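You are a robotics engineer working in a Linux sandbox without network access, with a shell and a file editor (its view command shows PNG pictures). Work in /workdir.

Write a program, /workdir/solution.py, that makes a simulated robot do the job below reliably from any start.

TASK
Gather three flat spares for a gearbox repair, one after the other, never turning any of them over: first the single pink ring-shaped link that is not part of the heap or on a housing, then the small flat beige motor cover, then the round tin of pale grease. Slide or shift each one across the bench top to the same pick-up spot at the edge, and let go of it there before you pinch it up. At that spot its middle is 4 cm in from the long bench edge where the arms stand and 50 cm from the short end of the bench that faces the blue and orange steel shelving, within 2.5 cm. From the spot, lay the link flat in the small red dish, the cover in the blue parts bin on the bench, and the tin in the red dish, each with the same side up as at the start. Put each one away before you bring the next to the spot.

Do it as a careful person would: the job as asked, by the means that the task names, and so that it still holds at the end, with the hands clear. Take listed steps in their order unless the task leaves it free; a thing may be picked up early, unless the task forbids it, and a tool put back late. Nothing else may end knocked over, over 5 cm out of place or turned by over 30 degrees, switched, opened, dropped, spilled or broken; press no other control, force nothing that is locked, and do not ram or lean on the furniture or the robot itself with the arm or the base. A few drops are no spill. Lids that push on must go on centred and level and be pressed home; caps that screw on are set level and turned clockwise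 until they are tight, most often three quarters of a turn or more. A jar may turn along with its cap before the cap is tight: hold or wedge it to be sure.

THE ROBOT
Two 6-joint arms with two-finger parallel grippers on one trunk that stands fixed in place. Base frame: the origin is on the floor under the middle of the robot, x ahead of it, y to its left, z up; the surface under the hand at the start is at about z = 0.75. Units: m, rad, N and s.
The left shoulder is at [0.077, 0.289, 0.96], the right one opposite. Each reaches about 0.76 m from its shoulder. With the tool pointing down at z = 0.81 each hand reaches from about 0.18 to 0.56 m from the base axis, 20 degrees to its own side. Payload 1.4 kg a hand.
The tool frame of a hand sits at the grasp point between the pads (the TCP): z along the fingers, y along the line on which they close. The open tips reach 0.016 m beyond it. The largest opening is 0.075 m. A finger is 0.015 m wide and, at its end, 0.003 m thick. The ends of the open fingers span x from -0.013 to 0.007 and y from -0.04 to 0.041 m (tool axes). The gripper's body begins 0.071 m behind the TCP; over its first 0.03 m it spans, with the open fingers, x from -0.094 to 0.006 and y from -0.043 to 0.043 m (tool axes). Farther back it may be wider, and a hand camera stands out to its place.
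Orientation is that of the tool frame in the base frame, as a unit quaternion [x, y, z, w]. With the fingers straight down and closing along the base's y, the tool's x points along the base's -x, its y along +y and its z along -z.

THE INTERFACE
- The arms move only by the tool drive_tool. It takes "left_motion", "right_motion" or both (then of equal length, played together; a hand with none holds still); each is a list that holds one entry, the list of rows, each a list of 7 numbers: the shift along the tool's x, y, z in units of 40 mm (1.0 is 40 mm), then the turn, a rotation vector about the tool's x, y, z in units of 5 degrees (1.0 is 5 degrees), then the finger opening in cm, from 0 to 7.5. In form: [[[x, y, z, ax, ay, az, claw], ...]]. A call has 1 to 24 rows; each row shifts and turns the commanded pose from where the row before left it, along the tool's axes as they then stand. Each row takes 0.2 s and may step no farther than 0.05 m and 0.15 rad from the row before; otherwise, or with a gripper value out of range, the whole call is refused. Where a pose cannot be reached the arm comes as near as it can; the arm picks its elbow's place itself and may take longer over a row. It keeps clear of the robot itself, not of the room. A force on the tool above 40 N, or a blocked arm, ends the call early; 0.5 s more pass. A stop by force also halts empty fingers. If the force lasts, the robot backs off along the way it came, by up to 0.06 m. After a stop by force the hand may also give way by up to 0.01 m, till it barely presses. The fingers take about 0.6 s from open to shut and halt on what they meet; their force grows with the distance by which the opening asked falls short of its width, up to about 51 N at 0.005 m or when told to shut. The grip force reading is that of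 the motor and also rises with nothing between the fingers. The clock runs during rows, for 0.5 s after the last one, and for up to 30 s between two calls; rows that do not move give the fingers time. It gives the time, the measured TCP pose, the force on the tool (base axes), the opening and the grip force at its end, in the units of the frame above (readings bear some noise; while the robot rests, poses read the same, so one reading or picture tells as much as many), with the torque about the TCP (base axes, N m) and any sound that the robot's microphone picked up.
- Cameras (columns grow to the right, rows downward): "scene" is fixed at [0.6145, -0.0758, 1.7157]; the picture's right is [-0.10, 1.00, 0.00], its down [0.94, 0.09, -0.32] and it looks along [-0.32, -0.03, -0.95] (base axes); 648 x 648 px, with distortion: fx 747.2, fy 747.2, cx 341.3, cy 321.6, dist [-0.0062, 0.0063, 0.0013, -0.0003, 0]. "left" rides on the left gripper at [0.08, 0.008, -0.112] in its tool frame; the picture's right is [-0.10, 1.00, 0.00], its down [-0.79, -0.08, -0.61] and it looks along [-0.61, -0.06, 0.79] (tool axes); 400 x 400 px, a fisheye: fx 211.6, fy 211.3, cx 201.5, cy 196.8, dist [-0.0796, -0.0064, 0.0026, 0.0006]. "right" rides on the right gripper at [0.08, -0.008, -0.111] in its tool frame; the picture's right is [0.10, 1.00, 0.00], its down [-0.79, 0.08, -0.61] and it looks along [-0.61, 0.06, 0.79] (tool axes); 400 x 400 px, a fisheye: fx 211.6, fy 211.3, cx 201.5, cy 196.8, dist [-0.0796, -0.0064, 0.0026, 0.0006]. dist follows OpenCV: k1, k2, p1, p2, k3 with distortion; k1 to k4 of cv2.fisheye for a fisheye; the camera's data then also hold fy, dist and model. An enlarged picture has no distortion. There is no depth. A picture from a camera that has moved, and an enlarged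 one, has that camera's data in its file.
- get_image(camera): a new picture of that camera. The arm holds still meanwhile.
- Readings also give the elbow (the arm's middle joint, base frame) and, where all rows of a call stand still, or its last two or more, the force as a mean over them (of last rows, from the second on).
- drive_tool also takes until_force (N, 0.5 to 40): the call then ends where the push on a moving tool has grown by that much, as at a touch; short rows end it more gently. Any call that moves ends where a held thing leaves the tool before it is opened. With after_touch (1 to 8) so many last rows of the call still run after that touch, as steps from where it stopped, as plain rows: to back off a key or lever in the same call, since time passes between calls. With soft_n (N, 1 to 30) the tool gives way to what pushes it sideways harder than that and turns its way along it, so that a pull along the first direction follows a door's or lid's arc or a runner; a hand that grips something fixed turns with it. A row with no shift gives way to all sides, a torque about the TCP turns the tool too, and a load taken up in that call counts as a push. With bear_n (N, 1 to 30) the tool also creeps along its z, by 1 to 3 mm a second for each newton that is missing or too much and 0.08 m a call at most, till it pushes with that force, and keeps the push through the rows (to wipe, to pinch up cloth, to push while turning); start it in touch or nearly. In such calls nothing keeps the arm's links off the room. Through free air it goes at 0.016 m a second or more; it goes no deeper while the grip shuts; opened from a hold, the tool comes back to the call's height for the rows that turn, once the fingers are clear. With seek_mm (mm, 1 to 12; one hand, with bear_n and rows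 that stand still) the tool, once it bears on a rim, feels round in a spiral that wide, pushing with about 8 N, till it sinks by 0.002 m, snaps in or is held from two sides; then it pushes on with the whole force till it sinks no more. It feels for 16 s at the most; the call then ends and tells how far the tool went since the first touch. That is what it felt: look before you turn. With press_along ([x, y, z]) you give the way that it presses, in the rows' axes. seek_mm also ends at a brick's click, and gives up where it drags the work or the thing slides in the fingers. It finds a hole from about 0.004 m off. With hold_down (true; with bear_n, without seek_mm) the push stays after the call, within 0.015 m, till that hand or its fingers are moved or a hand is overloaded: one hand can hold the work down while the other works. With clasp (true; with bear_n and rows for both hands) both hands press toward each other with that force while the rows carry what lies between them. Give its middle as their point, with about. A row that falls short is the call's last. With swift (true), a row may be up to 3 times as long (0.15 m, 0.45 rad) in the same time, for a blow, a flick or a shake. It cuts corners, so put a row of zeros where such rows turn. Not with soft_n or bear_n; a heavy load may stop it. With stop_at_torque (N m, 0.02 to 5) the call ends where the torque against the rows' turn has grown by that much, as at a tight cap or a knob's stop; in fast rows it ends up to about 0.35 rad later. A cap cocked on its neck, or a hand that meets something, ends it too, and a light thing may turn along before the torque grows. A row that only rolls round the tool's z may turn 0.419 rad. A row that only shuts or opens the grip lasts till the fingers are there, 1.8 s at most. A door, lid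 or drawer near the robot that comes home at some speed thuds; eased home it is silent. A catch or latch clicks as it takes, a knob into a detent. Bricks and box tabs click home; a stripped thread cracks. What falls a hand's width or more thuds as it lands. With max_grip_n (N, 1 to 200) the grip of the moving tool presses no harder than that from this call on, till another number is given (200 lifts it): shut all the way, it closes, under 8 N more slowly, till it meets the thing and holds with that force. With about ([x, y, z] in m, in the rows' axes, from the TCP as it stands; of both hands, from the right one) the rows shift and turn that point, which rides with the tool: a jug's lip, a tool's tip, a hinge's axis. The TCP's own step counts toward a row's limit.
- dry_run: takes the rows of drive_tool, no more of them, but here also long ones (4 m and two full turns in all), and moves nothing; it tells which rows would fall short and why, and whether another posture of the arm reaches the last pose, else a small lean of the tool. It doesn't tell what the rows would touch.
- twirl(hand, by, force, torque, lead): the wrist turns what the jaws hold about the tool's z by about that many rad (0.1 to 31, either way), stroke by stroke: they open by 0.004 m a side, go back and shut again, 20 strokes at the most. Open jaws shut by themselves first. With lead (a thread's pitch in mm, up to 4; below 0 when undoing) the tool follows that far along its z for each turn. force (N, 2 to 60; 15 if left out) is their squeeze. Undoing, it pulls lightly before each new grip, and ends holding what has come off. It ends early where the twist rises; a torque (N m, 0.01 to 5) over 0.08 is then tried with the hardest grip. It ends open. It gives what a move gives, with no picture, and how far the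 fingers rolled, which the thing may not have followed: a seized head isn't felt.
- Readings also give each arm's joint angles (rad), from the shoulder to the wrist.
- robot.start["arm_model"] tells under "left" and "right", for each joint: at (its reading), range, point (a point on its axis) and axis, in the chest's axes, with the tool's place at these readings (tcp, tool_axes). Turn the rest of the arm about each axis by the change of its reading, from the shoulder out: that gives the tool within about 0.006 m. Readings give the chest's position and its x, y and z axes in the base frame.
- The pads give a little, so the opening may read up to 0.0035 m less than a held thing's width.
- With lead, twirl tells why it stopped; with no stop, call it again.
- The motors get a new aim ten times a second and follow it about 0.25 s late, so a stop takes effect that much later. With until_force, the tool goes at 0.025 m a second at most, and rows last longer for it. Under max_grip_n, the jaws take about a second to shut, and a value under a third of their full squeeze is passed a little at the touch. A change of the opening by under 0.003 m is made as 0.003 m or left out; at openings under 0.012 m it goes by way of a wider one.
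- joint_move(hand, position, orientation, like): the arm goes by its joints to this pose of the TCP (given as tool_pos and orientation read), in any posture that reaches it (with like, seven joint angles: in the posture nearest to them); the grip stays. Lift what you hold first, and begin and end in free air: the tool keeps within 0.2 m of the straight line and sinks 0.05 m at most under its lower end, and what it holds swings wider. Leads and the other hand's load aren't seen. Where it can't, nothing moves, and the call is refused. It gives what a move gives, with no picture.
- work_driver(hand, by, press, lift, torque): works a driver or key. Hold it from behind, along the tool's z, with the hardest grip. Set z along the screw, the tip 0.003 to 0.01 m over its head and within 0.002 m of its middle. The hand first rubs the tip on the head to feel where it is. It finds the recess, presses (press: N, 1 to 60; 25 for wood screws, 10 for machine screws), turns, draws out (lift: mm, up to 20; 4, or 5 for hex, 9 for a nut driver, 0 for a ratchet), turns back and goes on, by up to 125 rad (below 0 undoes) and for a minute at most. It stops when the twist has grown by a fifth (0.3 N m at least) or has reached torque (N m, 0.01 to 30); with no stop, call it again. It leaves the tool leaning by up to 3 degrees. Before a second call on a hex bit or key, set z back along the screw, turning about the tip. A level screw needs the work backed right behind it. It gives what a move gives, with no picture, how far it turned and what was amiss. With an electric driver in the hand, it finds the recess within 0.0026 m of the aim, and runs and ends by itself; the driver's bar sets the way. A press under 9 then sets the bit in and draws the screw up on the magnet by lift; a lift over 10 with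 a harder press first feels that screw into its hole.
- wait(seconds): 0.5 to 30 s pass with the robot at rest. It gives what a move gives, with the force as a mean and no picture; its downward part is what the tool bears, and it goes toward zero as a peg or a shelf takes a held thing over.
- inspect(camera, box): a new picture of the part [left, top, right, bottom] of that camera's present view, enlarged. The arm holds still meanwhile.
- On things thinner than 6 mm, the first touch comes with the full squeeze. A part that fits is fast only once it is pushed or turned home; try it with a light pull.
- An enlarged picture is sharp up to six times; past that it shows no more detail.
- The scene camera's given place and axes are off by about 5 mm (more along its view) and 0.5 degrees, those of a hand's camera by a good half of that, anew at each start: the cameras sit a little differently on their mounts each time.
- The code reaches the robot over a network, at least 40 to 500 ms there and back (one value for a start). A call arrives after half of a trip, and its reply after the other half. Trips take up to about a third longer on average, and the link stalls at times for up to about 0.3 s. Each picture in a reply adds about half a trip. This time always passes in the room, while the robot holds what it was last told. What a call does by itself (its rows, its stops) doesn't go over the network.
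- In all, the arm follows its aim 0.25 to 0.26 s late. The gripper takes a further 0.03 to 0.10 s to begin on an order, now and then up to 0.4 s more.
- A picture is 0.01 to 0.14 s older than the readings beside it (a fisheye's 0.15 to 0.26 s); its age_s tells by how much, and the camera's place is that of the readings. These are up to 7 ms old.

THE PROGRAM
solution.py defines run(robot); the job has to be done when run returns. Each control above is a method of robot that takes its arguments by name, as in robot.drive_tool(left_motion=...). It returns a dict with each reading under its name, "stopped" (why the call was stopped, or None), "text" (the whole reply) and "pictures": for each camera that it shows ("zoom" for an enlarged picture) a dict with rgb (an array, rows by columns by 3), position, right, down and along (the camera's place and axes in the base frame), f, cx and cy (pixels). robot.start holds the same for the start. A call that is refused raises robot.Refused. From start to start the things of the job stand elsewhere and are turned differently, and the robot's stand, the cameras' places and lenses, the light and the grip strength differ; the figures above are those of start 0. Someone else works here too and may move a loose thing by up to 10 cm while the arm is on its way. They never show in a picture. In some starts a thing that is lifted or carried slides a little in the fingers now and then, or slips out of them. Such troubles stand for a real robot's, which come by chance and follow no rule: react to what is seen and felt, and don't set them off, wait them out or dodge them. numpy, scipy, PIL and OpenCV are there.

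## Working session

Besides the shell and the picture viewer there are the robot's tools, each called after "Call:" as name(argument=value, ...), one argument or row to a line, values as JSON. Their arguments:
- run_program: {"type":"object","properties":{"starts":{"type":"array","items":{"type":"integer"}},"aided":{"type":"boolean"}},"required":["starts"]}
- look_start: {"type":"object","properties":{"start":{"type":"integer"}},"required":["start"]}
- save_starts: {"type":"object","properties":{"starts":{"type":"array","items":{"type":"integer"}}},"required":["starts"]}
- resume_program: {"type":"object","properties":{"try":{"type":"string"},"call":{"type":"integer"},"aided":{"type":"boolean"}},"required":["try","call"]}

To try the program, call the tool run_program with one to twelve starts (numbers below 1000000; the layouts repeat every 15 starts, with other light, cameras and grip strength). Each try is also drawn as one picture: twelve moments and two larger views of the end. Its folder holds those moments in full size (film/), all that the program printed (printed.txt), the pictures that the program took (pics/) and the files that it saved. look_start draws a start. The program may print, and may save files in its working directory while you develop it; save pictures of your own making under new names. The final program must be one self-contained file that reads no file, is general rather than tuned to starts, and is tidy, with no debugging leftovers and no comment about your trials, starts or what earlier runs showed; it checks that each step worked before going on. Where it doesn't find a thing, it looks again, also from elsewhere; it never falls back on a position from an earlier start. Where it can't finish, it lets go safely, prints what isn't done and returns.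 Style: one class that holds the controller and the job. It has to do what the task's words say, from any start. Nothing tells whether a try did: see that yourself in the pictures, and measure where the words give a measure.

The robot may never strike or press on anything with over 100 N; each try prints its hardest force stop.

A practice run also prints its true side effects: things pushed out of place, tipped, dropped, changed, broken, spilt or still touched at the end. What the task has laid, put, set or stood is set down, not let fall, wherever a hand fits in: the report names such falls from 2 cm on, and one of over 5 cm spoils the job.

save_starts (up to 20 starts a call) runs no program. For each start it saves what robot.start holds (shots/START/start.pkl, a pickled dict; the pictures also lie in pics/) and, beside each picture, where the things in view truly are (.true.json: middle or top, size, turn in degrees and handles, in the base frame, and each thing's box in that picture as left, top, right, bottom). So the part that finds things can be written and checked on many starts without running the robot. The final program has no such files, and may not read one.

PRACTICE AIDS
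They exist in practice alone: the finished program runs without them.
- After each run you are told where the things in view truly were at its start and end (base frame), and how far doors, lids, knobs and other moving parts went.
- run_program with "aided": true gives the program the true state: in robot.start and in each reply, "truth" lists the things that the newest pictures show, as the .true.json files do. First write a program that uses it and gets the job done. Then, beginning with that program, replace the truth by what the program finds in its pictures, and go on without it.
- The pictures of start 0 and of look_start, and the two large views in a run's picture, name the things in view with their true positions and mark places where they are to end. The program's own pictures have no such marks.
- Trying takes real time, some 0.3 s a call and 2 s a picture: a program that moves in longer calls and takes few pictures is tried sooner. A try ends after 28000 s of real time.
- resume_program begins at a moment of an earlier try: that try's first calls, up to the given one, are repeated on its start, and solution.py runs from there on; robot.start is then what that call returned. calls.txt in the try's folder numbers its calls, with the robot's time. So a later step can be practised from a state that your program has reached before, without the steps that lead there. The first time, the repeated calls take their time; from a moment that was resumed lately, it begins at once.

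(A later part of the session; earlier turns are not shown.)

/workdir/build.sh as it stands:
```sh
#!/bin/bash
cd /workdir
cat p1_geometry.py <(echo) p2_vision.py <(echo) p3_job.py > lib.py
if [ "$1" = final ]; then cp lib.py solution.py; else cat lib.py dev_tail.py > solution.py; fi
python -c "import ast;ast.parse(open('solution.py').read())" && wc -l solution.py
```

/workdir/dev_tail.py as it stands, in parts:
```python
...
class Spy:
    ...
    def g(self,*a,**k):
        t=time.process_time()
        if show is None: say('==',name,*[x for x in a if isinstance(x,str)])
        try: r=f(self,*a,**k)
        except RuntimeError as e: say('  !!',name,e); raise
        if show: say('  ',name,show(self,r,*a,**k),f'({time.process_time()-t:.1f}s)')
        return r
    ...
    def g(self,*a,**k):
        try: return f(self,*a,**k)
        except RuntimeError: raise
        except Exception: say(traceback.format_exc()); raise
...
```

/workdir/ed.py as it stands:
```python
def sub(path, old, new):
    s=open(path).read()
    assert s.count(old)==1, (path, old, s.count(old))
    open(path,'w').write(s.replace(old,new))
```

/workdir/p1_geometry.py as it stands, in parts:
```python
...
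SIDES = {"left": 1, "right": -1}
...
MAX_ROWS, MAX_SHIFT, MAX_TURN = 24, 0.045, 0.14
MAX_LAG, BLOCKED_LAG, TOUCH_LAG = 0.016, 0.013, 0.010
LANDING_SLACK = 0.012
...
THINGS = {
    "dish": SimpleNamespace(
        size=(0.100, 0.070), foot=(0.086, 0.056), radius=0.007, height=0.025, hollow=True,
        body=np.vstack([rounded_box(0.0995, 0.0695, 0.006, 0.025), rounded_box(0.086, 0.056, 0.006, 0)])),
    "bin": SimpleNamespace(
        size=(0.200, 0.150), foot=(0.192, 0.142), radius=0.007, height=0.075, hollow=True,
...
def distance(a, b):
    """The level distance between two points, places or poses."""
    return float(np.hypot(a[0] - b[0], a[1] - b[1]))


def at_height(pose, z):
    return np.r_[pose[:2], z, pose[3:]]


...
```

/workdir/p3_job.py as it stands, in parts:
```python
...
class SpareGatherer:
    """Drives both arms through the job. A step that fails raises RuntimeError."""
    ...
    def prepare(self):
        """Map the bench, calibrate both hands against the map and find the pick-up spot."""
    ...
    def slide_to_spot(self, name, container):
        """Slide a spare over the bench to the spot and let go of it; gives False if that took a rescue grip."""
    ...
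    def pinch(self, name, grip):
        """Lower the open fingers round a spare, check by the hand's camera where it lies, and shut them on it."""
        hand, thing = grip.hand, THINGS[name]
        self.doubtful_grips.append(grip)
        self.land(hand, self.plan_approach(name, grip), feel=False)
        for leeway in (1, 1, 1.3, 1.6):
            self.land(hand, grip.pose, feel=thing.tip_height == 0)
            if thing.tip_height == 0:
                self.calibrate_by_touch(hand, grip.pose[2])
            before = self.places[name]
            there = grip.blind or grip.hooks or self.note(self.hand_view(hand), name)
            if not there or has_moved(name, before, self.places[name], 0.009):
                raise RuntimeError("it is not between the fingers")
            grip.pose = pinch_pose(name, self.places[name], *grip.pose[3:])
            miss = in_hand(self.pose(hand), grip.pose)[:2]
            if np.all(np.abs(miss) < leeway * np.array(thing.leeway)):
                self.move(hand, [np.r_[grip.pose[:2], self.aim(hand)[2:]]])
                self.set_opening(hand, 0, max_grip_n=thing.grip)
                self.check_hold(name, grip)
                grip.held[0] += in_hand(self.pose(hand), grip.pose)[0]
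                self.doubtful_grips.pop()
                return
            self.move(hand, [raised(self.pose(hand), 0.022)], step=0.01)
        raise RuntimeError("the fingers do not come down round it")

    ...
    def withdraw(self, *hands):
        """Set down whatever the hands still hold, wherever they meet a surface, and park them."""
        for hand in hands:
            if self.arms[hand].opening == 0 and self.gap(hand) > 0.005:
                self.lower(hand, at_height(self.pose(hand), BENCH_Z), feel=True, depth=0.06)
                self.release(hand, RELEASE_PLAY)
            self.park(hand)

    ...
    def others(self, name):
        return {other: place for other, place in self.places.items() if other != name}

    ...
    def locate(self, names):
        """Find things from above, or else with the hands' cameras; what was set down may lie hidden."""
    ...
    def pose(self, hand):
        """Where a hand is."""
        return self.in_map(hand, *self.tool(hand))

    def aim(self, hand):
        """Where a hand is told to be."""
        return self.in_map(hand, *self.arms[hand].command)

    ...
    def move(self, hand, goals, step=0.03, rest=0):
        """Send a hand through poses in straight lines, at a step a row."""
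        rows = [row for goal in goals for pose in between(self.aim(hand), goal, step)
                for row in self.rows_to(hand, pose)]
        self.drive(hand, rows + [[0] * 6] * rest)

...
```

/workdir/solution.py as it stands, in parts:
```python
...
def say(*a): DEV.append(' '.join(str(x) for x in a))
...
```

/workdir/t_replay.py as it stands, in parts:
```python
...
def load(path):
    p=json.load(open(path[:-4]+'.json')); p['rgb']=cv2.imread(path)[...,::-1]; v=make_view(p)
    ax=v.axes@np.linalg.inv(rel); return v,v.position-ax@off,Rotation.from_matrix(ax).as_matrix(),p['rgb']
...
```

```bash
cd /workdir && cat > mkslip.py <<'EOF'
import sys,pickle,numpy as np
run,first,last,G=sys.argv[1],int(sys.argv[2]),int(sys.argv[3]),float(sys.argv[4])
L=pickle.load(open(f'runs/{run}/log.pkl','rb'))
calls=[(n,k) for n,k,r in L[first+1:last+1] if n=='drive_tool']
open('solution.py','w').write(f'''import numpy as np, os
CALLS={calls!r}
def link(r):
    return [(t['centre'],t.get('yaw'),t.get('tilt')) for t in r.get('truth') or [] if t['name']=='crank link']
def run(robot):
    rng=np.random.default_rng(int.from_bytes(os.urandom(4),'big'))
    hand=[k for k in CALLS[0][1] if 'motion' in k][0]; h=hand[:-7]
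    for i,(n,k) in enumerate(CALLS+[('drive_tool',{{hand:[[[0,0,s*.1,0,0,0,0] for s in (1,-1)*12]]}})]*3):
        if 'max_grip_n' in k: k['max_grip_n']={G}
        r=robot.drive_tool(**k)
        if r['stopped'] or i==0: print(i,round(r['time_s'],1),r[h+'_tool_pos'],r[h+'_finger_gap'],r[h+'_grasp_force'],(r['stopped'] or '')[:60],link(r))
        if r['stopped']: break
    robot.wait(seconds=1)
    print('G={G}',link(robot.get_image(camera=h)))
''')
EOF
python mkslip.py 038_start223 101 107 2 && head -c 600 solution.py
```

```text
import numpy as np, os
CALLS=[('drive_tool', {'left_motion': [[[0.0, 0.0, 0.0, 0.0, 0.0, 0.0, 0.0], [0.0, 0.0, 0.0, 0.0, 0.0, 0.0, 0.0]]], 'max_grip_n': 5}), ('drive_tool', {'left_motion': [[[-0.1168794993646216, 0.02654036741053945, -0.24695426975975282, -0.00457915225822046, -4.635620293252504e-16, -0.02154321758991021, 0.0], [-0.11692944941298006, 0.026419269470703766, -0.24694365254921813, -0.004579152258220673, -1.1372967516985185e-15, -0.02154321758991071, 0.0], [0.05928855363231785, 0.2811000731709774, -0.004289927460473264, -0.14599707410369264, -8.360399478216573e-17, -0.6868622307239
```

Call:
resume_program(
  try="038_start223",
  call=101,
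  aided=true,
)

```text
start 223: the program ran to its end; ended at 119 s after 6 calls; force stops 0; side effects: none; picture: runs/042_start223/film.png
truly, at the start (base frame, m): crank link middle [0.448, -0.118, 0.752], turned -78.0 degrees; bare bench strip top [0.395, 0.3, 0.75], turned 90.0 degrees; reject dish top [0.487, 0.082, 0.754], turned 94.0 degrees; motor cover middle [0.344, 0.058, 0.756], turned -20.0 degrees; pin bin top [0.555, -0.238, 0.754], turned 178.0 degrees; grease tin middle [0.329, 0.127, 0.76], turned -96.0 degrees; reject dish middle [0.487, 0.082, 0.762], turned 94.0 degrees; marker pen middle [0.66, 0.03, 0.759], turned 102.0 degrees; pin bin middle [0.555, -0.238, 0.787], turned 178.0 degrees
truly, at the end (base frame, m): crank link middle [0.48, 0.106, 0.756], turned 22.0 degrees; bare bench strip top [0.395, 0.3, 0.75], turned 90.0 degrees; reject dish top [0.487, 0.082, 0.754], turned 94.0 degrees; motor cover middle [0.344, 0.058, 0.756], turned -20.0 degrees; pin bin top [0.555, -0.238, 0.754], turned 178.0 degrees; grease tin middle [0.329, 0.127, 0.76], turned -96.0 degrees; reject dish middle [0.487, 0.082, 0.762], turned 94.0 degrees; marker pen middle [0.66, 0.03, 0.759], turned 102.0 degrees; pin bin middle [0.555, -0.238, 0.787], turned 178.0 degrees; blister tray middle [0.839, 0.071, 0.771], turned 92.0 degrees; blister tray middle [0.847, 0.063, 0.757], turned 93.0 degrees; piece counter middle [0.8, -0.085, 0.759], turned 90.0 degrees; bare housing middle [0.611, 0.446, 0.761], turned 81.0 degrees
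0 108.7 [0.3002, -0.0533, 0.7702] 0.0144 5.9  [([0.301, -0.047, 0.752], -101.0, 0)]
3 117.6 [0.4936, 0.0999, 0.8052] 0.0 28.1 stopped in row 4 (left hand): the held thing left the tool;  [([0.48, 0.106, 0.756], 22.0, 0)]
G=2.0 [([0.48, 0.106, 0.756], 22.0, 0)]
```

```bash
cd /workdir && cat > mkslip.py <<'EOF'
import sys,pickle,numpy as np
run,first,last=sys.argv[1],int(sys.argv[2]),int(sys.argv[3]); G=[float(g) for g in sys.argv[4:]]
L=pickle.load(open(f'runs/{run}/log.pkl','rb'))
calls=[(n,k) for n,k,r in L[first+1:last+1] if n=='drive_tool']
open('solution.py','w').write(f'''import numpy as np, os
CALLS={calls!r}
def link(r):
    return [(t['centre'],t.get('yaw'),t.get('tilt')) for t in r.get('truth') or [] if t['name']=='crank link']
def run(robot):
    rng=np.random.default_rng(int.from_bytes(os.urandom(4),'big')); G=float(rng.choice({G}))
    hand=[k for k in CALLS[0][1] if 'motion' in k][0]; h=hand[:-7]
    j=rng.uniform(-1,1,3)*[1.5,1.5,4]
    robot.drive_tool(**{{hand:[[[j[0]/40,j[1]/40,0,0,0,j[2]/5,2.8]]]}}); F=[]
    for i,(n,k) in enumerate(CALLS+[('drive_tool',{{hand:[[[0,0,s*.1,0,0,0,0] for s in (1,-1)*12]]}})]*3):
        if 'max_grip_n' in k: k['max_grip_n']=G
        r=robot.drive_tool(**k); F.append(r[h+'_grasp_force'])
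        if r['stopped']: break
    robot.wait(seconds=1)
    print('G',G,np.round(j,1),F,round(r['time_s'],1),r[h+'_tool_pos'],(r['stopped'] or '')[11:50],link(robot.get_image(camera=h)))
''')
EOF
python mkslip.py 038_start223 101 107 1.5 5
```

```text
(no output)
```

Call:
resume_program(
  try="038_start223",
  call=101,
  aided=true,
)

```text
start 223: the program ran to its end; ended at 136 s after 10 calls; force stops 0; side effects: link is still touched; picture: runs/043_start223/film.png
truly, at the start (base frame, m): crank link middle [0.448, -0.118, 0.752], turned -78.0 degrees; bare bench strip top [0.395, 0.3, 0.75], turned 90.0 degrees; reject dish top [0.487, 0.082, 0.754], turned 94.0 degrees; motor cover middle [0.344, 0.058, 0.756], turned -20.0 degrees; pin bin top [0.555, -0.238, 0.754], turned 178.0 degrees; grease tin middle [0.329, 0.127, 0.76], turned -96.0 degrees; reject dish middle [0.487, 0.082, 0.762], turned 94.0 degrees; marker pen middle [0.66, 0.03, 0.759], turned 102.0 degrees; pin bin middle [0.555, -0.238, 0.787], turned 178.0 degrees
truly, at the end (base frame, m): crank link middle [0.492, 0.112, 0.783], turned -23.0 degrees; bare bench strip top [0.395, 0.3, 0.75], turned 90.0 degrees; reject dish top [0.487, 0.082, 0.754], turned 94.0 degrees; motor cover middle [0.344, 0.058, 0.756], turned -20.0 degrees; pin bin top [0.555, -0.238, 0.754], turned 178.0 degrees; grease tin middle [0.329, 0.127, 0.76], turned -96.0 degrees; reject dish middle [0.487, 0.082, 0.762], turned 94.0 degrees; marker pen middle [0.66, 0.03, 0.759], turned 102.0 degrees; blister tray middle [0.839, 0.071, 0.771], turned 92.0 degrees; pin bin middle [0.555, -0.238, 0.787], turned 178.0 degrees; bare housing middle [0.611, 0.446, 0.761], turned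 81.0 degrees; blister tray middle [0.847, 0.063, 0.757], turned 93.0 degrees; piece counter middle [0.8, -0.085, 0.759], turned 90.0 degrees; microfibre towel middle [0.898, 0.299, 0.759], its own corners [[0.933, 0.281, 0.753], [1.027, 0.419, 0.75], [0.775, 0.422, 0.754], [0.773, 0.19, 0.758]], 73% lying open
truly, parts that move: count key slides from 0 (shut) to 2 (open) mm: -0 at the start, -0 to -0 on the way, -0 at the end
G 1.5 [ 0.6  1.5 -1.4] [5.9, 6.0, 5.9, 5.9, 5.9, 6.0, 6.3] 134.2 [0.495, 0.1064, 0.8007]  [([0.492, 0.112, 0.783], -23.0, 1)]
```

Call:
resume_program(
  try="038_start223",
  call=101,
  aided=true,
)

```text
start 223: the program ran to its end; ended at 135 s after 10 calls; force stops 0; side effects: link is still touched; picture: runs/044_start223/film.png
truly, at the start (base frame, m): crank link middle [0.448, -0.118, 0.752], turned -78.0 degrees; bare bench strip top [0.395, 0.3, 0.75], turned 90.0 degrees; reject dish top [0.487, 0.082, 0.754], turned 94.0 degrees; motor cover middle [0.344, 0.058, 0.756], turned -20.0 degrees; pin bin top [0.555, -0.238, 0.754], turned 178.0 degrees; grease tin middle [0.329, 0.127, 0.76], turned -96.0 degrees; reject dish middle [0.487, 0.082, 0.762], turned 94.0 degrees; marker pen middle [0.66, 0.03, 0.759], turned 102.0 degrees; pin bin middle [0.555, -0.238, 0.787], turned 178.0 degrees
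truly, at the end (base frame, m): crank link middle [0.49, 0.111, 0.783], turned -23.0 degrees; bare bench strip top [0.395, 0.3, 0.75], turned 90.0 degrees; reject dish top [0.487, 0.082, 0.754], turned 94.0 degrees; motor cover middle [0.344, 0.058, 0.756], turned -20.0 degrees; pin bin top [0.555, -0.238, 0.754], turned 178.0 degrees; grease tin middle [0.329, 0.127, 0.76], turned -96.0 degrees; reject dish middle [0.487, 0.082, 0.762], turned 94.0 degrees; marker pen middle [0.66, 0.03, 0.759], turned 102.0 degrees; toy motor middle [0.775, 0.057, 0.772], turned 91.0 degrees; blister tray middle [0.839, 0.071, 0.771], turned 92.0 degrees; pin bin middle [0.555, -0.238, 0.787], turned 178.0 degrees; bare housing middle [0.611, 0.446, 0.761], turned 81.0 degrees; blister tray middle [0.847, 0.063, 0.757], turned 93.0 degrees; piece counter middle [0.8, -0.085, 0.759], turned 90.0 degrees
truly, parts that move: count key slides from 0 (shut) to 2 (open) mm: -0 at the start, -0 to -0 on the way, -0 at the end
G 5.0 [ 1.4  1.3 -1.3] [6.6, 6.7, 6.6, 6.6, 6.6, 6.7, 7.0] 133.6 [0.4931, 0.1056, 0.7993]  [([0.49, 0.111, 0.783], -23.0, 2)]
```

Call:
resume_program(
  try="038_start223",
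  call=101,
  aided=true,
)

```text
start 223: the program ran to its end; ended at 136 s after 10 calls; force stops 0; side effects: link is still touched; picture: runs/045_start223/film.png
truly, at the start (base frame, m): crank link middle [0.448, -0.118, 0.752], turned -78.0 degrees; bare bench strip top [0.395, 0.3, 0.75], turned 90.0 degrees; reject dish top [0.487, 0.082, 0.754], turned 94.0 degrees; motor cover middle [0.344, 0.058, 0.756], turned -20.0 degrees; pin bin top [0.555, -0.238, 0.754], turned 178.0 degrees; grease tin middle [0.329, 0.127, 0.76], turned -96.0 degrees; reject dish middle [0.487, 0.082, 0.762], turned 94.0 degrees; marker pen middle [0.66, 0.03, 0.759], turned 102.0 degrees; pin bin middle [0.555, -0.238, 0.787], turned 178.0 degrees
truly, at the end (base frame, m): crank link middle [0.504, 0.093, 0.787], turned -27.0 degrees; bare bench strip top [0.395, 0.3, 0.75], turned 90.0 degrees; reject dish top [0.487, 0.082, 0.754], turned 94.0 degrees; motor cover middle [0.344, 0.058, 0.756], turned -20.0 degrees; pin bin top [0.555, -0.238, 0.754], turned 178.0 degrees; grease tin middle [0.329, 0.127, 0.76], turned -96.0 degrees; reject dish middle [0.487, 0.082, 0.762], turned 94.0 degrees; marker pen middle [0.66, 0.03, 0.759], turned 102.0 degrees; pin bin middle [0.555, -0.238, 0.787], turned 178.0 degrees; blister tray middle [0.839, 0.071, 0.771], turned 92.0 degrees; piece counter middle [0.8, -0.085, 0.759], turned 90.0 degrees; blister tray middle [0.847, 0.063, 0.757], turned 93.0 degrees; bare housing middle [0.611, 0.446, 0.761], turned 81.0 degrees; microfibre towel middle [0.898, 0.299, 0.759], its own corners [[0.933, 0.281, 0.753], [1.027, 0.419, 0.75], [0.775, 0.422, 0.754], [0.773, 0.19, 0.758]], 73% lying open
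truly, parts that move: count key slides from 0 (shut) to 2 (open) mm: -0 at the start, -0 to -0 on the way, -0 at the end
G 1.5 [1.2 0.8 4. ] [6.2, 5.1, 5.0, 4.8, 4.7, 5.2, 4.7] 134.3 [0.5061, 0.0884, 0.8045]  [([0.504, 0.093, 0.787], -27.0, 1)]
```

Call:
resume_program(
  try="038_start223",
  call=101,
  aided=true,
)

```text
start 223: the program ran to its end; ended at 136 s after 10 calls; force stops 0; side effects: link is still touched; picture: runs/046_start223/film.png
truly, at the start (base frame, m): crank link middle [0.448, -0.118, 0.752], turned -78.0 degrees; bare bench strip top [0.395, 0.3, 0.75], turned 90.0 degrees; reject dish top [0.487, 0.082, 0.754], turned 94.0 degrees; motor cover middle [0.344, 0.058, 0.756], turned -20.0 degrees; pin bin top [0.555, -0.238, 0.754], turned 178.0 degrees; grease tin middle [0.329, 0.127, 0.76], turned -96.0 degrees; reject dish middle [0.487, 0.082, 0.762], turned 94.0 degrees; marker pen middle [0.66, 0.03, 0.759], turned 102.0 degrees; pin bin middle [0.555, -0.238, 0.787], turned 178.0 degrees
truly, at the end (base frame, m): crank link middle [0.499, 0.1, 0.786], turned -26.0 degrees; bare bench strip top [0.395, 0.3, 0.75], turned 90.0 degrees; reject dish top [0.487, 0.082, 0.754], turned 94.0 degrees; motor cover middle [0.344, 0.058, 0.756], turned -20.0 degrees; pin bin top [0.555, -0.238, 0.754], turned 178.0 degrees; grease tin middle [0.329, 0.127, 0.76], turned -96.0 degrees; reject dish middle [0.487, 0.082, 0.762], turned 94.0 degrees; marker pen middle [0.66, 0.03, 0.759], turned 102.0 degrees; toy motor middle [0.775, 0.057, 0.772], turned 91.0 degrees; pin bin middle [0.555, -0.238, 0.787], turned 178.0 degrees; blister tray middle [0.839, 0.071, 0.771], turned 92.0 degrees; blister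 tray middle [0.847, 0.063, 0.757], turned 93.0 degrees; piece counter middle [0.8, -0.085, 0.759], turned 90.0 degrees; bare housing middle [0.611, 0.446, 0.761], turned 81.0 degrees; microfibre towel middle [0.898, 0.299, 0.759], its own corners [[0.933, 0.281, 0.753], [1.027, 0.419, 0.75], [0.775, 0.422, 0.754], [0.773, 0.19, 0.758]], 73% lying open
truly, parts that move: count key slides from 0 (shut) to 2 (open) mm: -0 at the start, -0 to -0 on the way, -0 at the end
G 5.0 [ 0.  -0.2  2. ] [5.9, 5.5, 6.0, 5.8, 5.7, 6.2, 6.0] 133.8 [0.5012, 0.0945, 0.804]  [([0.499, 0.1, 0.786], -26.0, 1)]
```

```bash
cd /workdir && ./build.sh dev && python summ.py runs/017_start23 runs/022_start97 runs/024_start179 runs/038_start223 runs/041_start254 | grep "^0" | cut -c1-200; python summ.py runs/0{17,18,19,20,22,23,24,33,36,38,39,40,41}_start* 2>/dev/null | grep "^0" | grep -v "tin [-0-9]*,[-0-9]*,z764,t0" | cut -c1-200
```

```text
1455 solution.py
017_start23 t680 F17 | link -0,-8,z756,t1 cover 2,-42,z760,t0 tin -14,-3,z766,t6 | moved dish 3/4 bin 4/0 
022_start97 t306 F11 | link -25,-0,z756,t0 cover -1,42,z760,t0 tin 19,-3,z764,t0 | moved dish 1/0 bin 1/1 
024_start179 t322 F11 | link 22,-3,z756,t0 cover 24,36,z760,t0 tin -16,5,z764,t0 | moved dish 0/0 bin 0/0 
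038_start223 t315 F11 | link 17,-4,z756,t175 cover 12,9,z760,t0 tin -14,-4,z766,t5 | moved dish 0/0 bin 0/0 
041_start254 t564 F13 | link 8,-6,z755,t178 cover 24,37,z760,t0 tin 8,0,z767,t2 | moved dish 0/0 bin 0/0 
017_start23 t680 F17 | link -0,-8,z756,t1 cover 2,-42,z760,t0 tin -14,-3,z766,t6 | moved dish 3/4 bin 4/0 
018_start40 t627 F13 | link -12,4,z752,t177 cover 3,-44,z760,t0 tin -149,67,z760,t0 | moved dish 205/156 bin 2/-1 
022_start91 t196 F10 | link 59,-34,z752,t0 cover 186,112,z756,t0 tin -189,-146,z760,t0 | moved dish 28/-14 bin 0/0 
038_start223 t315 F11 | link 17,-4,z756,t175 cover 12,9,z760,t0 tin -14,-4,z766,t5 | moved dish 0/0 bin 0/0 
041_start254 t564 F13 | link 8,-6,z755,t178 cover 24,37,z760,t0 tin 8,0,z767,t2 | moved dish 0/0 bin 0/0 
```

```bash
cd /workdir && for r in 252 257 262; do echo "--- $r"; grep -n -B9 "!! pinch" runs/041_start$r/dev.txt | cut -c1-190; grep "prepare" runs/041_start$r/dev.txt | cut -c1-200; done; cat t_pinch.py
```

```text
--- 252
81-    49 t55 l n1 [363.5 -99.2 750.8 -16 12] lag [1.2 -1.6 5.9] g28.0/0 F [ 5 -3  3]  
82-    50 t56 l n1 [363.6 -99.0 750.5 -16 12] lag [1.4 -1.8 8.6] g28.0/0 F [ 4 -5  5]  
83-    51 t57 l n1 [363.5 -99.1 750.4 -16 12] lag [1.5 -2.2 11.5] g28.0/0 F [ 4 -6  5]  
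84-    52 t57 l n1 [363.4 -99.1 751.0 -16 12] lag [1.4 -2.2 3.6] g28.0/0 F [ 1 -1  1]  
85-   touch left dz -0.1
86-    53 get_image left 
87-   note link () True [365.6 -101.4 750.0 148 1] d[-5.4 -6.4] cands 0.89/1.11/0.89 (0.2s)
88-    54 t58 l n1 [365.3 -101.5 752.0 -16 12] lag [2.1 -2.0 4.4] g28.0/0 F [-4  6  1]  
89-    55 t61 l n2 [365.7 -102.0 753.7 -16 12] lag [2.6 -2.4 6.1] g0.4/0 F [-2  3  2]   |link [371.0 -96.0 752.0] y132 t0
90:  !! pinch the fingers do not hold it
   prepare spot [240.9 -61.7 750.0] edge [202.7 198.1] mounts [2.3 4.7 -1.2] [-0.7 -2.7 6.3] spot err [-0.3 -6.5] (2.5s)
--- 257
   prepare spot [342.4 -48.0 750.0] edge [302.3 302.6] mounts [-2.1 -0.9 5.0] [4.7 1.2 -2.8] spot err [-0.1 0.9] (2.6s)
--- 262
66-    36 t48 l n1 [436.7 0.1 754.6 -10 7] lag [3.6 -1.6 7.6] g28.0/0 F [ 3 -2  1]  
67-    37 t49 l n1 [437.0 0.0 751.8 -10 7] lag [3.6 -2.0 7.8] g28.0/0 F [-4  3  2]  
68-    38 t50 l n1 [437.1 0.2 751.2 -10 7] lag [3.5 -2.2 10.2] g28.0/0 F [-3  3  4]  
69-    39 t51 l n1 [436.9 0.0 751.6 -10 7] lag [3.3 -2.4 3.4] g28.0/0 F [-5  4  2]  
70-   touch left dz 1.0
71-    40 get_image left 
72-   note link () True [440.5 -0.7 750.0 166 1] d[4.5 5.3] cands 0.90/0.81/0.90 (0.2s)
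73-    41 t52 l n1 [437.8 -0.2 752.0 -11 6] lag [1.2 -0.4 4.8] g28.0/0 F [-5  5  1]  
74-    42 t54 l n2 [438.9 -0.4 752.8 -11 6] lag [2.3 -0.7 5.6] g0.0/33 F [-4  4  1]   |link [435.0 -10.0 752.0] y129 t0
75:  !! pinch the fingers do not hold it
--
165-    100 t134 l n1 [298.3 -43.4 752.6 -140 12] lag [1.4 -2.7 6.7] g26.8/0 F [-2  2  2]  
166-    101 t135 l n1 [299.1 -43.8 751.2 -140 12] lag [2.1 -2.7 8.3] g27.0/0 F [-3  4  4]  
167-    102 t136 l n1 [298.7 -44.0 751.2 -140 12] lag [2.0 -2.7 11.3] g27.0/0 F [0 0 5]  
168-    103 t137 l n1 [298.9 -43.8 751.7 -140 12] lag [2.2 -2.5 3.5] g26.8/0 F [-1  0  0]  
169-   touch left dz 0.6
170-    104 get_image left 
171-   note link () True [302.3 -41.2 750.0 -155 1] d[3.3 6.8] cands 0.88/1.04/0.88 (0.1s)
172-    105 t139 l n1 [298.5 -45.0 752.4 -140 12] lag [0.6 -1.4 4.8] g26.8/0 F [-4  5  0]  
173-    106 t141 l n2 [299.2 -46.3 753.7 -140 12] lag [1.3 -2.7 6.0] g0.0/11 F [0 0 1]   |link [300.0 -48.0 752.0] y-170 t0
174:  !! pinch the fingers do not hold it
   prepare spot [306.3 -37.4 750.0] edge [266.5 266.1] mounts [1.0 -0.6 1.5] [-1.1 -1.1 -1.7] spot err [1.3 7.8] (2.3s)
import glob,re,numpy as np
from lib import *
rows=[]
for f in sorted(glob.glob('runs/0*/dev.txt')):
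    if f[5:8]<'021': continue
    L=open(f).read().split('\n'); pose=None; inp=False
    for i,l in enumerate(L):
        if l.startswith('== '): inp=l.startswith('== pinch link')
        m=re.match(r'\s+\d+ t\d+ ([lr]) n\d+ \[(.*?)\] lag \[(.*?)\] g([\d.]+)',l)
        if m:
            p=np.array(m[2].split(),float); g=float(m[4])
            n=re.search(r'note link \(\) True \[(.*?)\]',L[i-1])
            if inp and n and g<24:
                q=np.array(n[1].split(),float); place=np.r_[q[:3]/1000,np.radians(q[3]),q[4]]; P=np.r_[pose[:3]/1000,np.radians(pose[3:])]
                want=pinch_pose('link',place,P[3],P[4]); miss=in_hand(P,want)[:2]*1000
                d=wrap(P[3]-place[3]-place[4]*.25); back=abs(d)>np.pi/2; skew=np.degrees(wrap(2*d)/2)*place[4]
                rows.append((f[5:-8],int(back),skew,pose[4],*miss,g,*(p-pose)[:3]@np.array([[np.cos(P[3]),0],[np.sin(P[3]),0],[0,1]]),float(lag.split()[2])))
            pose=p; lag=m[3]
A=np.array([r[1:] for r in rows]); bad=A[:,5]<10.6
print(len(A),'lost',bad.sum(),'\nrun back skew lean miss_along miss_across gap d_ahead dz lagz')
for r,b in zip(rows,bad):
    if b: print(r[0],np.round(r[1:],1))
for back in(0,1):
  for lo,hi in((-30,-14),(-14,-4),(-4,9),(9,19),(19,30)):
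    s=(A[:,0]==back)&(A[:,2]>lo)&(A[:,2]<=hi)
    print('back',back,'lean',lo,hi,*[f'skew {a}..{b}: {bad[s&(A[:,1]>a)&(A[:,1]<=b)].sum()}/{(s&(A[:,1]>a)&(A[:,1]<=b)).sum()}' for a,b in((-50,-17),(-17,-6),(-6,6),(6,17),(17,50))],sep=' | ')
```

```bash
cd /workdir && cat > t_pinch3.py <<'EOF'
import glob,re,sys,numpy as np
rows=[]
for f in sorted(glob.glob('runs/0*/dev.txt')):
    if f[5:8]<'020': continue
    L=open(f).read().split('\n'); inp=False; H=[]
    for i,l in enumerate(L):
        if l.startswith('== '): inp=l.startswith('== pinch link'); H=[]
        if l.startswith('   touch'): t=len(H)
        m=re.match(r'\s+\d+ t\d+ ([lr]) n\d+ \[(.*?)\] lag \[(.*?)\] g([\d.]+)',l)
        if m and inp:
            H.append(np.r_[np.array(m[2].split(),float),np.array(m[3].split(),float),float(m[4])])
            if H[-1][-1]<24 and len(H)>3 and H[0][-1]>24:
                # z in the shifted frame: touch calibration puts the eased pose at the goal height; use lag differences
                goal=750+5.5*abs(np.sin(np.radians(H[-1][4])))
                rows.append((f[5:-8],H[-1][4],H[t-1][2]-H[t-2][2],H[-1][2]-goal,H[t-1][7],H[-1][7],H[-1][-1],len(H)-t)); inp=False
A=np.array([r[1:] for r in rows]); bad=A[:,5]<10.6
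for lab,s in (('before aim',A[:,6]==1),('with aim',A[:,6]>1)):
    print(lab,s.sum(),'lost',(bad&s).sum(),'rise at easing',np.percentile(A[s,1],[5,50,95]).round(1),'rise at closing',np.percentile(A[s,2],[5,50,75,95,100]).round(1),'lag end',np.percentile(A[s,4],[5,50,95]).round(1))
for lo,hi in((-9,0),(0,.5),(.5,1),(1,1.5),(1.5,2),(2,9)):
    s=(A[:,2]>lo)&(A[:,2]<=hi); print('rise',lo,hi,f'{(bad&s).sum()}/{s.sum()}')
for r,b in zip(rows,bad):
    if b: print(r[0],np.round(r[1:],1))
EOF
python t_pinch3.py
```

```text
before aim 231 lost 7 rise at easing [0.3 0.5 1. ] rise at closing [-0.5 -0.1  0.   0.4  2.2] lag end [3.1 3.4 4.2]
with aim 61 lost 4 rise at easing [0.3 0.5 1. ] rise at closing [-0.4  0.   0.3  1.7  2.6] lag end [3.2 3.5 5.5]
rise -9 0 4/213
rise 0 0.5 1/58
rise 0.5 1 1/13
rise 1 1.5 0/2
rise 1.5 2 1/2
rise 2 9 4/4
020_start73 [-0.   0.7  2.2  3.7  5.9  0.   1. ]
029_start187 [13.   0.7 -0.1  3.7  3.7  4.9  1. ]
029_start187 [18.   1.1 -0.5  4.1  3.7  0.   1. ]
029_start188 [28.   0.6  0.   3.6  3.6  6.5  1. ]
029_start189 [-10.    0.8  -0.8   3.8   3.1   7.2   1. ]
038_start218 [-20.    0.6   0.8   3.6   4.4   0.    1. ]
039_start231 [22.   0.6 -0.3  3.6  3.4  0.8  1. ]
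040_start238 [0.  0.9 1.6 3.9 5.5 0.  2. ]
041_start252 [12.   0.6  2.6  3.6  6.1  0.4  2. ]
041_start262 [6.  0.4 2.2 3.4 5.6 0.  2. ]
041_start262 [12.   0.5  2.6  3.5  6.   0.   2. ]
```

```bash
cd /workdir && for r in 038_start218 039_start231 040_start238; do echo "--- $r"; grep -n -B6 "!! pinch" runs/$r/dev.txt | cut -c1-170; done; echo --- 257; grep -n -B7 -m1 "!! " runs/041_start257/dev.txt | cut -c1-170; echo --- 250;  grep -n -B5 -A2 -m1 "stopped in" runs/040_start250/dev.txt | cut -c1-230
```

```text
--- 038_start218
76-    46 t67 r n1 [373.6 -92.3 753.8 126 -20] lag [1.0 2.1 12.1] g27.7/0 F [-2 -1  5]  
77-    47 t68 r n1 [373.5 -92.6 754.4 126 -20] lag [0.9 1.9 3.6] g27.7/0 F [1 3 1]  
78-   touch right dz 2.5
79-    48 get_image right 
80-   note link () True [369.2 -85.2 750.0 -80 1] d[-0.8 5.8] cands 0.89/1.04/0.89 (0.2s)
81-    49 t72 r n2 [373.6 -92.3 752.7 127 -20] lag [1.3 1.7 4.4] g0.0/0 F [0 0 1]   |link [379.0 -98.0 752.0] y-97 t0
82:  !! pinch the fingers do not hold it
--- 039_start231
72-    42 t53 l n1 [487.4 46.9 752.5 -5 21] lag [-5.0 -1.7 12.8] g28.1/0 F [-6  2  6]  
73-    43 t54 l n1 [487.7 46.8 753.1 -5 21] lag [-4.6 -1.8 3.6] g28.1/0 F [-5  2  1]  
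74-   touch left dz 1.0
75-    44 get_image left 
76-   note link () True [483.2 50.6 750.0 -33 1] d[6.2 -6.4] cands 0.81/1.07/0.81 (0.1s)
77-    45 t57 l n2 [493.7 47.7 751.8 -5 22] lag [0.0 -0.7 3.4] g0.8/0 F [-5  4  1]   |link [412.0 45.0 752.0] y15 t0 |cover [390.0 71.0 756.0] y19 t0
78:  !! pinch the fingers do not hold it
--- 040_start238
71-    43 t48 r n1 [436.7 -123.9 752.0 121 0] lag [1.8 -0.2 3.9] g27.7/0 F [-1  0  0]  
72-   touch right dz 2.0
73-    44 get_image right 
74-   note link () True [434.0 -119.9 750.0 -61 1] d[-14.0 -1.9] cands 0.88/1.05/0.88 (0.1s)
75-    45 t49 r n1 [437.1 -123.3 749.7 121 0] lag [0.6 1.0 3.6] g27.7/0 F [-4 -2  1]  
76-    46 t51 r n2 [439.2 -123.4 751.6 121 0] lag [2.7 0.9 5.5] g0.0/45 F [-7 -4  3]   |link [453.0 -119.0 752.0] y-96 t0
77:  !! pinch the fingers do not hold it
--- 257
89-   touch right dz 0.6
90-    58 get_image right 
91-   note link () True [459.4 -73.8 750.0 -38 1] d[-6.6 0.2] cands 0.86/0.91/0.86 (0.2s)
92-    59 t62 r n1 [463.6 -75.9 751.1 -23 12] lag [0.1 0.8 3.7] g28.1/0 F [-4 -3  1]  
93-    60 t68 r n2 [464.8 -75.5 752.0 -23 12] lag [1.3 1.1 4.6] g13.7/4 F [-2 -1  2]   |link [467.0 -73.0 752.0] y-53 t0
94-    61 t69 r n1 [464.5 -75.4 753.9 -23 12] lag [-0.2 0.1 2.9] g0.0/46 F [2 2 0]  
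95-    62 t70 r n2 [459.9 -73.9 753.6 -16 13] lag [8.0 -0.3 4.4] g0.0/46 F [7 2 0]   |link [463.0 -72.0 752.0] y-49 t0
96:  !! slide_to_spot the fingers do not hold it
--- 250
166-    114 t120 r n1 [257.6 -98.3 751.2 90 12] lag [4.4 0.9 3.3] g26.9/0 F [2 1 3]  
167-   touch right dz 0.1
168-    115 get_image right 
169-   note link () True [255.6 -103.6 750.0 74 1] d[9.6 0.4] cands 0.86/0.89/0.86 (0.1s)
170-    116 t121 r n1 [258.6 -98.8 750.9 90 12] lag [1.9 0.0 3.1] g26.9/0 F [-1  0  2]  
171:    117 t123 r n2 [259.3 -97.3 752.8 90 12] lag [2.6 1.4 4.9] g13.9/10 F [ 0 -1  1] stopped in row 1 (right hand): the force on the tool passed its limit at 40 N (the readings are from after the stop); the commanded pose is no
172-    118 wait 1 
173-  !! pinch the right hand stopped (stopped in row 1 (right hand): the force on the tool passed its limit at 40 N (the readings are from after the stop); the commanded pose is now the measured one)
```

```bash
cd /workdir && cat mkexp.py exp_head.py; cat exp_skew.py | cut -c1-220 | head -60
```

```text
import sys, pickle
L=pickle.load(open('/workdir/runs/013_start2/log.pkl','rb'))
G=float(sys.argv[1])
rows=L[73][1]['left_motion'][0]
open('solution.py','w').write(f'''
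def show(r):
    print(r['time_s'],r['left_tool_pos'],r['left_finger_gap'],r['left_grasp_force'],r['stopped'],[(t['centre'],t['yaw'],t['tilt']) for t in r.get('truth',[]) if t['name']=='crank link'])
def run(robot):
    rows={rows!r}
    show(robot.drive_tool(left_motion=[[[0]*7]*2],max_grip_n={G}))
    show(robot.drive_tool(left_motion=[rows]))
    show(robot.wait(seconds=1))
''')
import numpy as np, pickle
from scipy.spatial.transform import Rotation as Rot
LOG=[]
def pose(r,h): return np.array(r[h+'_tool_pos']), Rot.from_quat(r[h+'_orientation'])
def down(yaw=0,lean=0): return Rot.from_euler('z',yaw,degrees=True)*Rot.from_euler('y',180-lean,degrees=True)
def rows(p0,R0,p1,R1,gap,step=0.03,n=None):
    rv=(R0.inv()*R1).as_rotvec()
    n=n or max(1,int(np.ceil(max(np.linalg.norm(p1-p0)/step,np.linalg.norm(rv)/0.13))))
    out=[];R=R0
    for i in range(n):
        out.append(list(R.inv().apply((p1-p0)/n)/0.04)+list(np.degrees(rv/n)/5)+[gap*100])
        R=R*Rot.from_rotvec(rv/n)
    return [[float(x) for x in r] for r in out]
class E:
    def __init__(s,robot):
        s.robot=robot; s.r=robot.start; s.cmd={h:pose(s.r,h) for h in('left','right')}; LOG.append(('start',robot.start,None))
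    def note(s,tag,r):
        if 'right_tool_pos' in r: s.r=r
        LOG.append((tag,r,s.r if r is not s.r else None)); return r
    def go(s,h,p,R,gap=0.075,step=0.03,n=None,hold=0,**kw):
        p=np.array(p,float); rr=rows(*s.cmd[h],p,R,gap,step,n)+[[0,0,0,0,0,0,gap*100]]*hold
        for k in range(0,len(rr),24):
            r=s.note('go',s.robot.drive_tool(**{h+'_motion':[rr[k:k+24]]},**kw))
        s.cmd[h]=(p,R)
        pm,Rm=pose(r,h)
        print(h,r['time_s'],np.round(p,4),np.round((pm-p)*1000,1),np.round((Rm*R.inv()).as_rotvec(degrees=True),1),r[h+'_wrist_force'],r[h+'_finger_gap'],r[h+'_grasp_force'],r['stopped'])
        return r
    def pic(s,c,tag=None): return s.note(tag or c,s.robot.get_image(camera=c))
    def zoom(s,c,box,tag=None): return s.note(tag or 'zoom_'+c,s.robot.inspect(camera=c,box=[int(x) for x in box]))
    def save(s): pickle.dump(LOG,open('log.pkl','wb'))
    def scene_zoom(s,p,half,tag=None):
        c=s.robot.start['pictures']['scene']; d=np.array(p)-c['position']; z=d@c['along']
        u=c['cx']+c['f']*(d@c['right'])/z; v=c['cy']+c['f']*(d@c['down'])/z; k=c['f']*half/z
        return s.zoom('scene',np.clip([u-k,v-k,u+k,v+k],0,647),tag)

def job(j):
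    global SKEWS
    j.prepare(); home=j.spot.copy(); k=0
    for name,cont in ORDER[:2]:
        for sk in (45,-68,90,-45,68):
            SKEWS=np.radians([sk]); j.withdraw(); j.locate({name}); j.failed_grips=[]
            j.spot=home+[0.0,-0.09*(k%2==0),0]+[0.04*(k%2==0),0,0]; k+=1
            try: j.slide_to_spot(name,cont); out='ok'
            except RuntimeError as e: out=str(e)[:60]
            j.withdraw(); j.locate({name})
            print(name,sk,out,f'{distance(j.places[name],j.spot)*1000:.0f} tilt {TRUE[name][4]:.0f}')
        if name=='link':
            SKEWS=np.radians([0,-11,11,-22,22]); j.spot=home; j.gather(name,cont)
SpareGatherer.run=job
```

```bash
cd /workdir && python - <<'EOF'
from ed import sub
sub('p3_job.py','''                self.move(hand, [np.r_[grip.pose[:2], self.aim(hand)[2:]]])
''','''                z = grip.pose[2] - PINCH_LAG if thing.tip_height == 0 else self.aim(hand)[2]
                self.move(hand, [at_height(grip.pose, z)])
''')
sub('p1_geometry.py','MAX_LAG, BLOCKED_LAG, TOUCH_LAG = 0.016, 0.013, 0.010','MAX_LAG, BLOCKED_LAG, TOUCH_LAG, PINCH_LAG = 0.016, 0.013, 0.010, 0.007')
EOF
cat > exp_push.py <<'EOF'

def job(j):
    global PINCH_LAG
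    j.prepare(); home=j.spot.copy(); rng=np.random.default_rng(int(home[0]*1e6)); out=[]; link=THINGS['link']; leans=link.leans
    for k in range(15):
        PINCH_LAG=(0.0055,0.0075,0.0095)[k%3]; say('PUSH',PINCH_LAG)
        link.leans=leans if k%2 else np.radians([rng.choice([-10,0,6,12,17,22])]*2)
        try:
            j.withdraw(*SIDES); j.locate({'link'}); j.doubtful_grips=[]
            for _ in range(200):
                j.spot=home+[rng.uniform(0.01,.15),rng.uniform(-.12,.05),0]
                if distance(j.spot,j.places['link'])<.06+_*.001 and all(distance(j.spot,p)>THINGS[n].size[0]/2+.06 for n,p in j.others('link').items()): break
            j.slide_to_spot('link','dish'); out.append('ok')
        except RuntimeError as e: out.append(f'{PINCH_LAG}:'+str(e)[:30])
    j.withdraw(*SIDES); print(*out,sep=',')
SpareGatherer.run=job
EOF
./build.sh dev && cat exp_push.py >> solution.py
```

```text
1456 solution.py
```

Call:
run_program(
  starts=[252,262,257,238,231,250],
  aided=true,
)

```text
start 252: the program ran to its end; ended at 695 s after 566 calls; force stops 0; side effects: none; picture: runs/047_start252/film.png
truly, at the start (base frame, m): crank link middle [0.371, -0.095, 0.752], turned 133.0 degrees; bare bench strip top [0.345, 0.3, 0.75], turned 90.0 degrees; reject dish top [0.437, 0.015, 0.754], turned -114.0 degrees; motor cover middle [0.256, 0.061, 0.756], turned 7.0 degrees; pin bin top [0.508, -0.232, 0.754], turned 170.0 degrees; grease tin middle [0.248, 0.144, 0.76], turned 68.0 degrees; reject dish middle [0.437, 0.015, 0.762], turned -114.0 degrees; pin bin middle [0.508, -0.232, 0.787], turned 170.0 degrees; marker pen middle [0.61, 0.03, 0.759], turned 102.0 degrees; rubber stamp middle [0.65, -0.32, 0.789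], turned -180.0 degrees
truly, at the end (base frame, m): crank link middle [0.353, -0.089, 0.752], turned -127.0 degrees; bare bench strip top [0.345, 0.3, 0.75], turned 90.0 degrees; reject dish top [0.437, 0.015, 0.754], turned -114.0 degrees; motor cover middle [0.256, 0.061, 0.756], turned 7.0 degrees; pin bin top [0.508, -0.232, 0.754], turned 170.0 degrees; grease tin middle [0.248, 0.144, 0.76], turned 68.0 degrees; pin bin middle [0.508, -0.232, 0.787], turned 170.0 degrees; bare housing middle [0.561, 0.446, 0.761], turned 81.0 degrees; ink pad middle [0.575, -0.425, 0.758], turned 90.0 degrees
ok,ok,0.0095:the left hand stopped (stopped,ok,0.0075:the fingers do not hold it,0.0095:the fingers do not hold it,ok,ok,0.0095:the fingers do not hold it,ok,ok,ok,ok,ok,ok

start 262: the program ran to its end; ended at 786 s after 595 calls; force stops 1, the hardest at 40 N; side effects: none; picture: runs/047_start262/film.png
truly, at the start (base frame, m): crank link middle [0.436, -0.006, 0.752], turned 150.0 degrees; bare bench strip top [0.395, 0.3, 0.75], turned 90.0 degrees; reject dish top [0.494, 0.077, 0.754], turned 21.0 degrees; motor cover middle [0.34, 0.055, 0.756], turned -74.0 degrees; pin bin top [0.615, -0.157, 0.754], turned 97.0 degrees; grease tin middle [0.334, 0.164, 0.76], turned 25.0 degrees; reject dish middle [0.494, 0.077, 0.762], turned 21.0 degrees; pin bin middle [0.615, -0.157, 0.787], turned 97.0 degrees; marker pen middle [0.66, 0.03, 0.759], turned 102.0 degrees
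truly, at the end (base frame, m): crank link middle [0.316, -0.074, 0.752], turned 178.0 degrees; bare bench strip top [0.395, 0.3, 0.75], turned 90.0 degrees; reject dish top [0.494, 0.077, 0.754], turned 21.0 degrees; motor cover middle [0.34, 0.055, 0.756], turned -74.0 degrees; pin bin top [0.615, -0.157, 0.754], turned 97.0 degrees; grease tin middle [0.334, 0.164, 0.76], turned 25.0 degrees
truly, parts that move: count key slides from 0 (shut) to 2 (open) mm: -0 at the start, -0 to -0 on the way, -0 at the end
0.0055:the left hand stopped (stopped,ok,ok,ok,ok,ok,ok,ok,ok,ok,ok,ok,ok,ok,ok

start 257: the program ran to its end; ended at 692 s after 596 calls; force stops 0; side effects: none; picture: runs/047_start257/film.png
truly, at the start (base frame, m): crank link middle [0.466, -0.074, 0.752], turned -53.0 degrees; bare bench strip top [0.445, 0.3, 0.75], turned 90.0 degrees; reject dish top [0.535, 0.091, 0.754], turned 3.0 degrees; motor cover middle [0.383, 0.01, 0.756], turned -143.0 degrees; pin bin top [0.606, -0.209, 0.754], turned 1.0 degrees; grease tin middle [0.385, 0.112, 0.76], turned -42.0 degrees; reject dish middle [0.535, 0.091, 0.762], turned 3.0 degrees; pin bin middle [0.606, -0.209, 0.787], turned 1.0 degrees
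truly, at the end (base frame, m): crank link middle [0.419, -0.132, 0.752], turned -84.0 degrees; bare bench strip top [0.445, 0.3, 0.75], turned 90.0 degrees; reject dish top [0.535, 0.091, 0.754], turned 3.0 degrees; motor cover middle [0.383, 0.01, 0.756], turned -143.0 degrees; pin bin top [0.606, -0.209, 0.754], turned 1.0 degrees; grease tin middle [0.385, 0.112, 0.76], turned -42.0 degrees
truly, parts that move: zero key slides from 0 (shut) to 2 (open) mm: -0 at the start, -0 to -0 on the way, -0 at the end; count key slides from 0 (shut) to 2 (open) mm: -0 at the start, -0 to -0 on the way, -0 at the end
ok,ok,0.0095:the fingers do not hold it,ok,ok,ok,0.0055:the right hand stopped (stoppe,0.0075:the fingers do not hold it,ok,ok,ok,ok,ok,ok,ok

start 238: the program ran to its end; ended at 722 s after 636 calls; force stops 0; side effects: none; picture: runs/047_start238/film.png
truly, at the start (base frame, m): crank link middle [0.448, -0.118, 0.752], turned -78.0 degrees; bare bench strip top [0.395, 0.3, 0.75], turned 90.0 degrees; reject dish top [0.487, 0.082, 0.754], turned 94.0 degrees; motor cover middle [0.344, 0.058, 0.756], turned -20.0 degrees; pin bin top [0.555, -0.238, 0.754], turned 178.0 degrees; grease tin middle [0.329, 0.127, 0.76], turned -96.0 degrees; reject dish middle [0.487, 0.082, 0.762], turned 94.0 degrees; pin bin middle [0.555, -0.238, 0.787], turned 178.0 degrees
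truly, at the end (base frame, m): crank link middle [0.411, -0.015, 0.752], turned -141.0 degrees; bare bench strip top [0.395, 0.3, 0.75], turned 90.0 degrees; reject dish top [0.487, 0.082, 0.754], turned 94.0 degrees; motor cover middle [0.344, 0.058, 0.756], turned -20.0 degrees; pin bin top [0.555, -0.238, 0.754], turned 178.0 degrees; grease tin middle [0.329, 0.127, 0.76], turned -96.0 degrees; bare housing middle [0.611, 0.446, 0.761], turned 81.0 degrees; pin bin middle [0.555, -0.238, 0.787], turned 178.0 degrees
truly, parts that move: count key slides from 0 (shut) to 2 (open) mm: -0 at the start, -0 to -0 on the way, -0 at the end; zero key slides from 0 (shut) to 2 (open) mm: -0 at the start, -0 to -0 on the way, -0 at the end
ok,ok,ok,ok,ok,ok,ok,ok,ok,ok,ok,ok,ok,ok,ok

start 231: the program ran to its end; ended at 752 s after 588 calls; force stops 0; side effects: none; picture: runs/047_start231/film.png
truly, at the start (base frame, m): crank link middle [0.477, 0.057, 0.752], turned -47.0 degrees; bare bench strip top [0.445, 0.35, 0.75], turned 90.0 degrees; reject dish top [0.555, 0.071, 0.754], turned -179.0 degrees; motor cover middle [0.391, 0.071, 0.756], turned 20.0 degrees; pin bin top [0.637, -0.109, 0.754], turned 100.0 degrees; grease tin middle [0.419, 0.226, 0.76], turned -130.0 degrees; reject dish middle [0.555, 0.071, 0.762], turned -179.0 degrees; pin bin middle [0.637, -0.109, 0.787], turned 100.0 degrees
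truly, at the end (base frame, m): crank link middle [0.412, -0.087, 0.752], turned -176.0 degrees; bare bench strip top [0.445, 0.35, 0.75], turned 90.0 degrees; reject dish top [0.555, 0.071, 0.754], turned -179.0 degrees; motor cover middle [0.391, 0.071, 0.756], turned 20.0 degrees; pin bin top [0.64, -0.109, 0.754], turned 100.0 degrees; grease tin middle [0.419, 0.226, 0.76], turned -130.0 degrees
truly, parts that move: zero key slides from 0 (shut) to 2 (open) mm: -0 at the start, -0 to -0 on the way, -0 at the end; count key slides from 0 (shut) to 2 (open) mm: -0 at the start, -0 to -0 on the way, -0 at the end
ok,ok,ok,ok,ok,0.0095:the fingers do not hold it,0.0055:the fingers do not hold it,ok,0.0095:the fingers do not hold it,ok,ok,ok,ok,ok,ok

start 250: the program ran to its end; ended at 658 s after 560 calls; force stops 0; side effects: none; picture: runs/047_start250/film.png
truly, at the start (base frame, m): crank link middle [0.344, -0.167, 0.752], turned -48.0 degrees; bare bench strip top [0.345, 0.25, 0.75], turned 90.0 degrees; reject dish top [0.471, -0.06, 0.754], turned -33.0 degrees; motor cover middle [0.262, 0.037, 0.756], turned 87.0 degrees; pin bin top [0.509, -0.246, 0.754], turned -80.0 degrees; grease tin middle [0.325, 0.059, 0.76], turned 105.0 degrees; pin bin middle [0.509, -0.246, 0.787], turned -80.0 degrees; reject dish middle [0.471, -0.06, 0.762], turned -33.0 degrees; rubber stamp middle [0.65, -0.37, 0.789], turned -180.0 degrees; marker pen middle [0.61, -0.02, 0.759], turned 102.0 degrees; ink pad middle [0.575, -0.475, 0.758], turned 90.0 degrees
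truly, at the end (base frame, m): crank link middle [0.327, -0.195, 0.752], turned -98.0 degrees; bare bench strip top [0.345, 0.25, 0.75], turned 90.0 degrees; reject dish top [0.471, -0.06, 0.754], turned -33.0 degrees; motor cover middle [0.262, 0.037, 0.756], turned 87.0 degrees; pin bin top [0.509, -0.246, 0.754], turned -80.0 degrees; grease tin middle [0.325, 0.059, 0.76], turned 105.0 degrees; pin bin middle [0.509, -0.246, 0.787], turned -80.0 degrees; bare housing middle [0.561, 0.396, 0.761], turned 81.0 degrees; ink pad middle [0.575, -0.475, 0.758], turned 90.0 degrees
truly, parts that move: count key slides from 0 (shut) to 2 (open) mm: -0 at the start, -0 to -0 on the way, -0 at the end
0.0055:the fingers do not hold it,ok,ok,ok,ok,ok,ok,ok,ok,ok,ok,ok,ok,ok,ok
```

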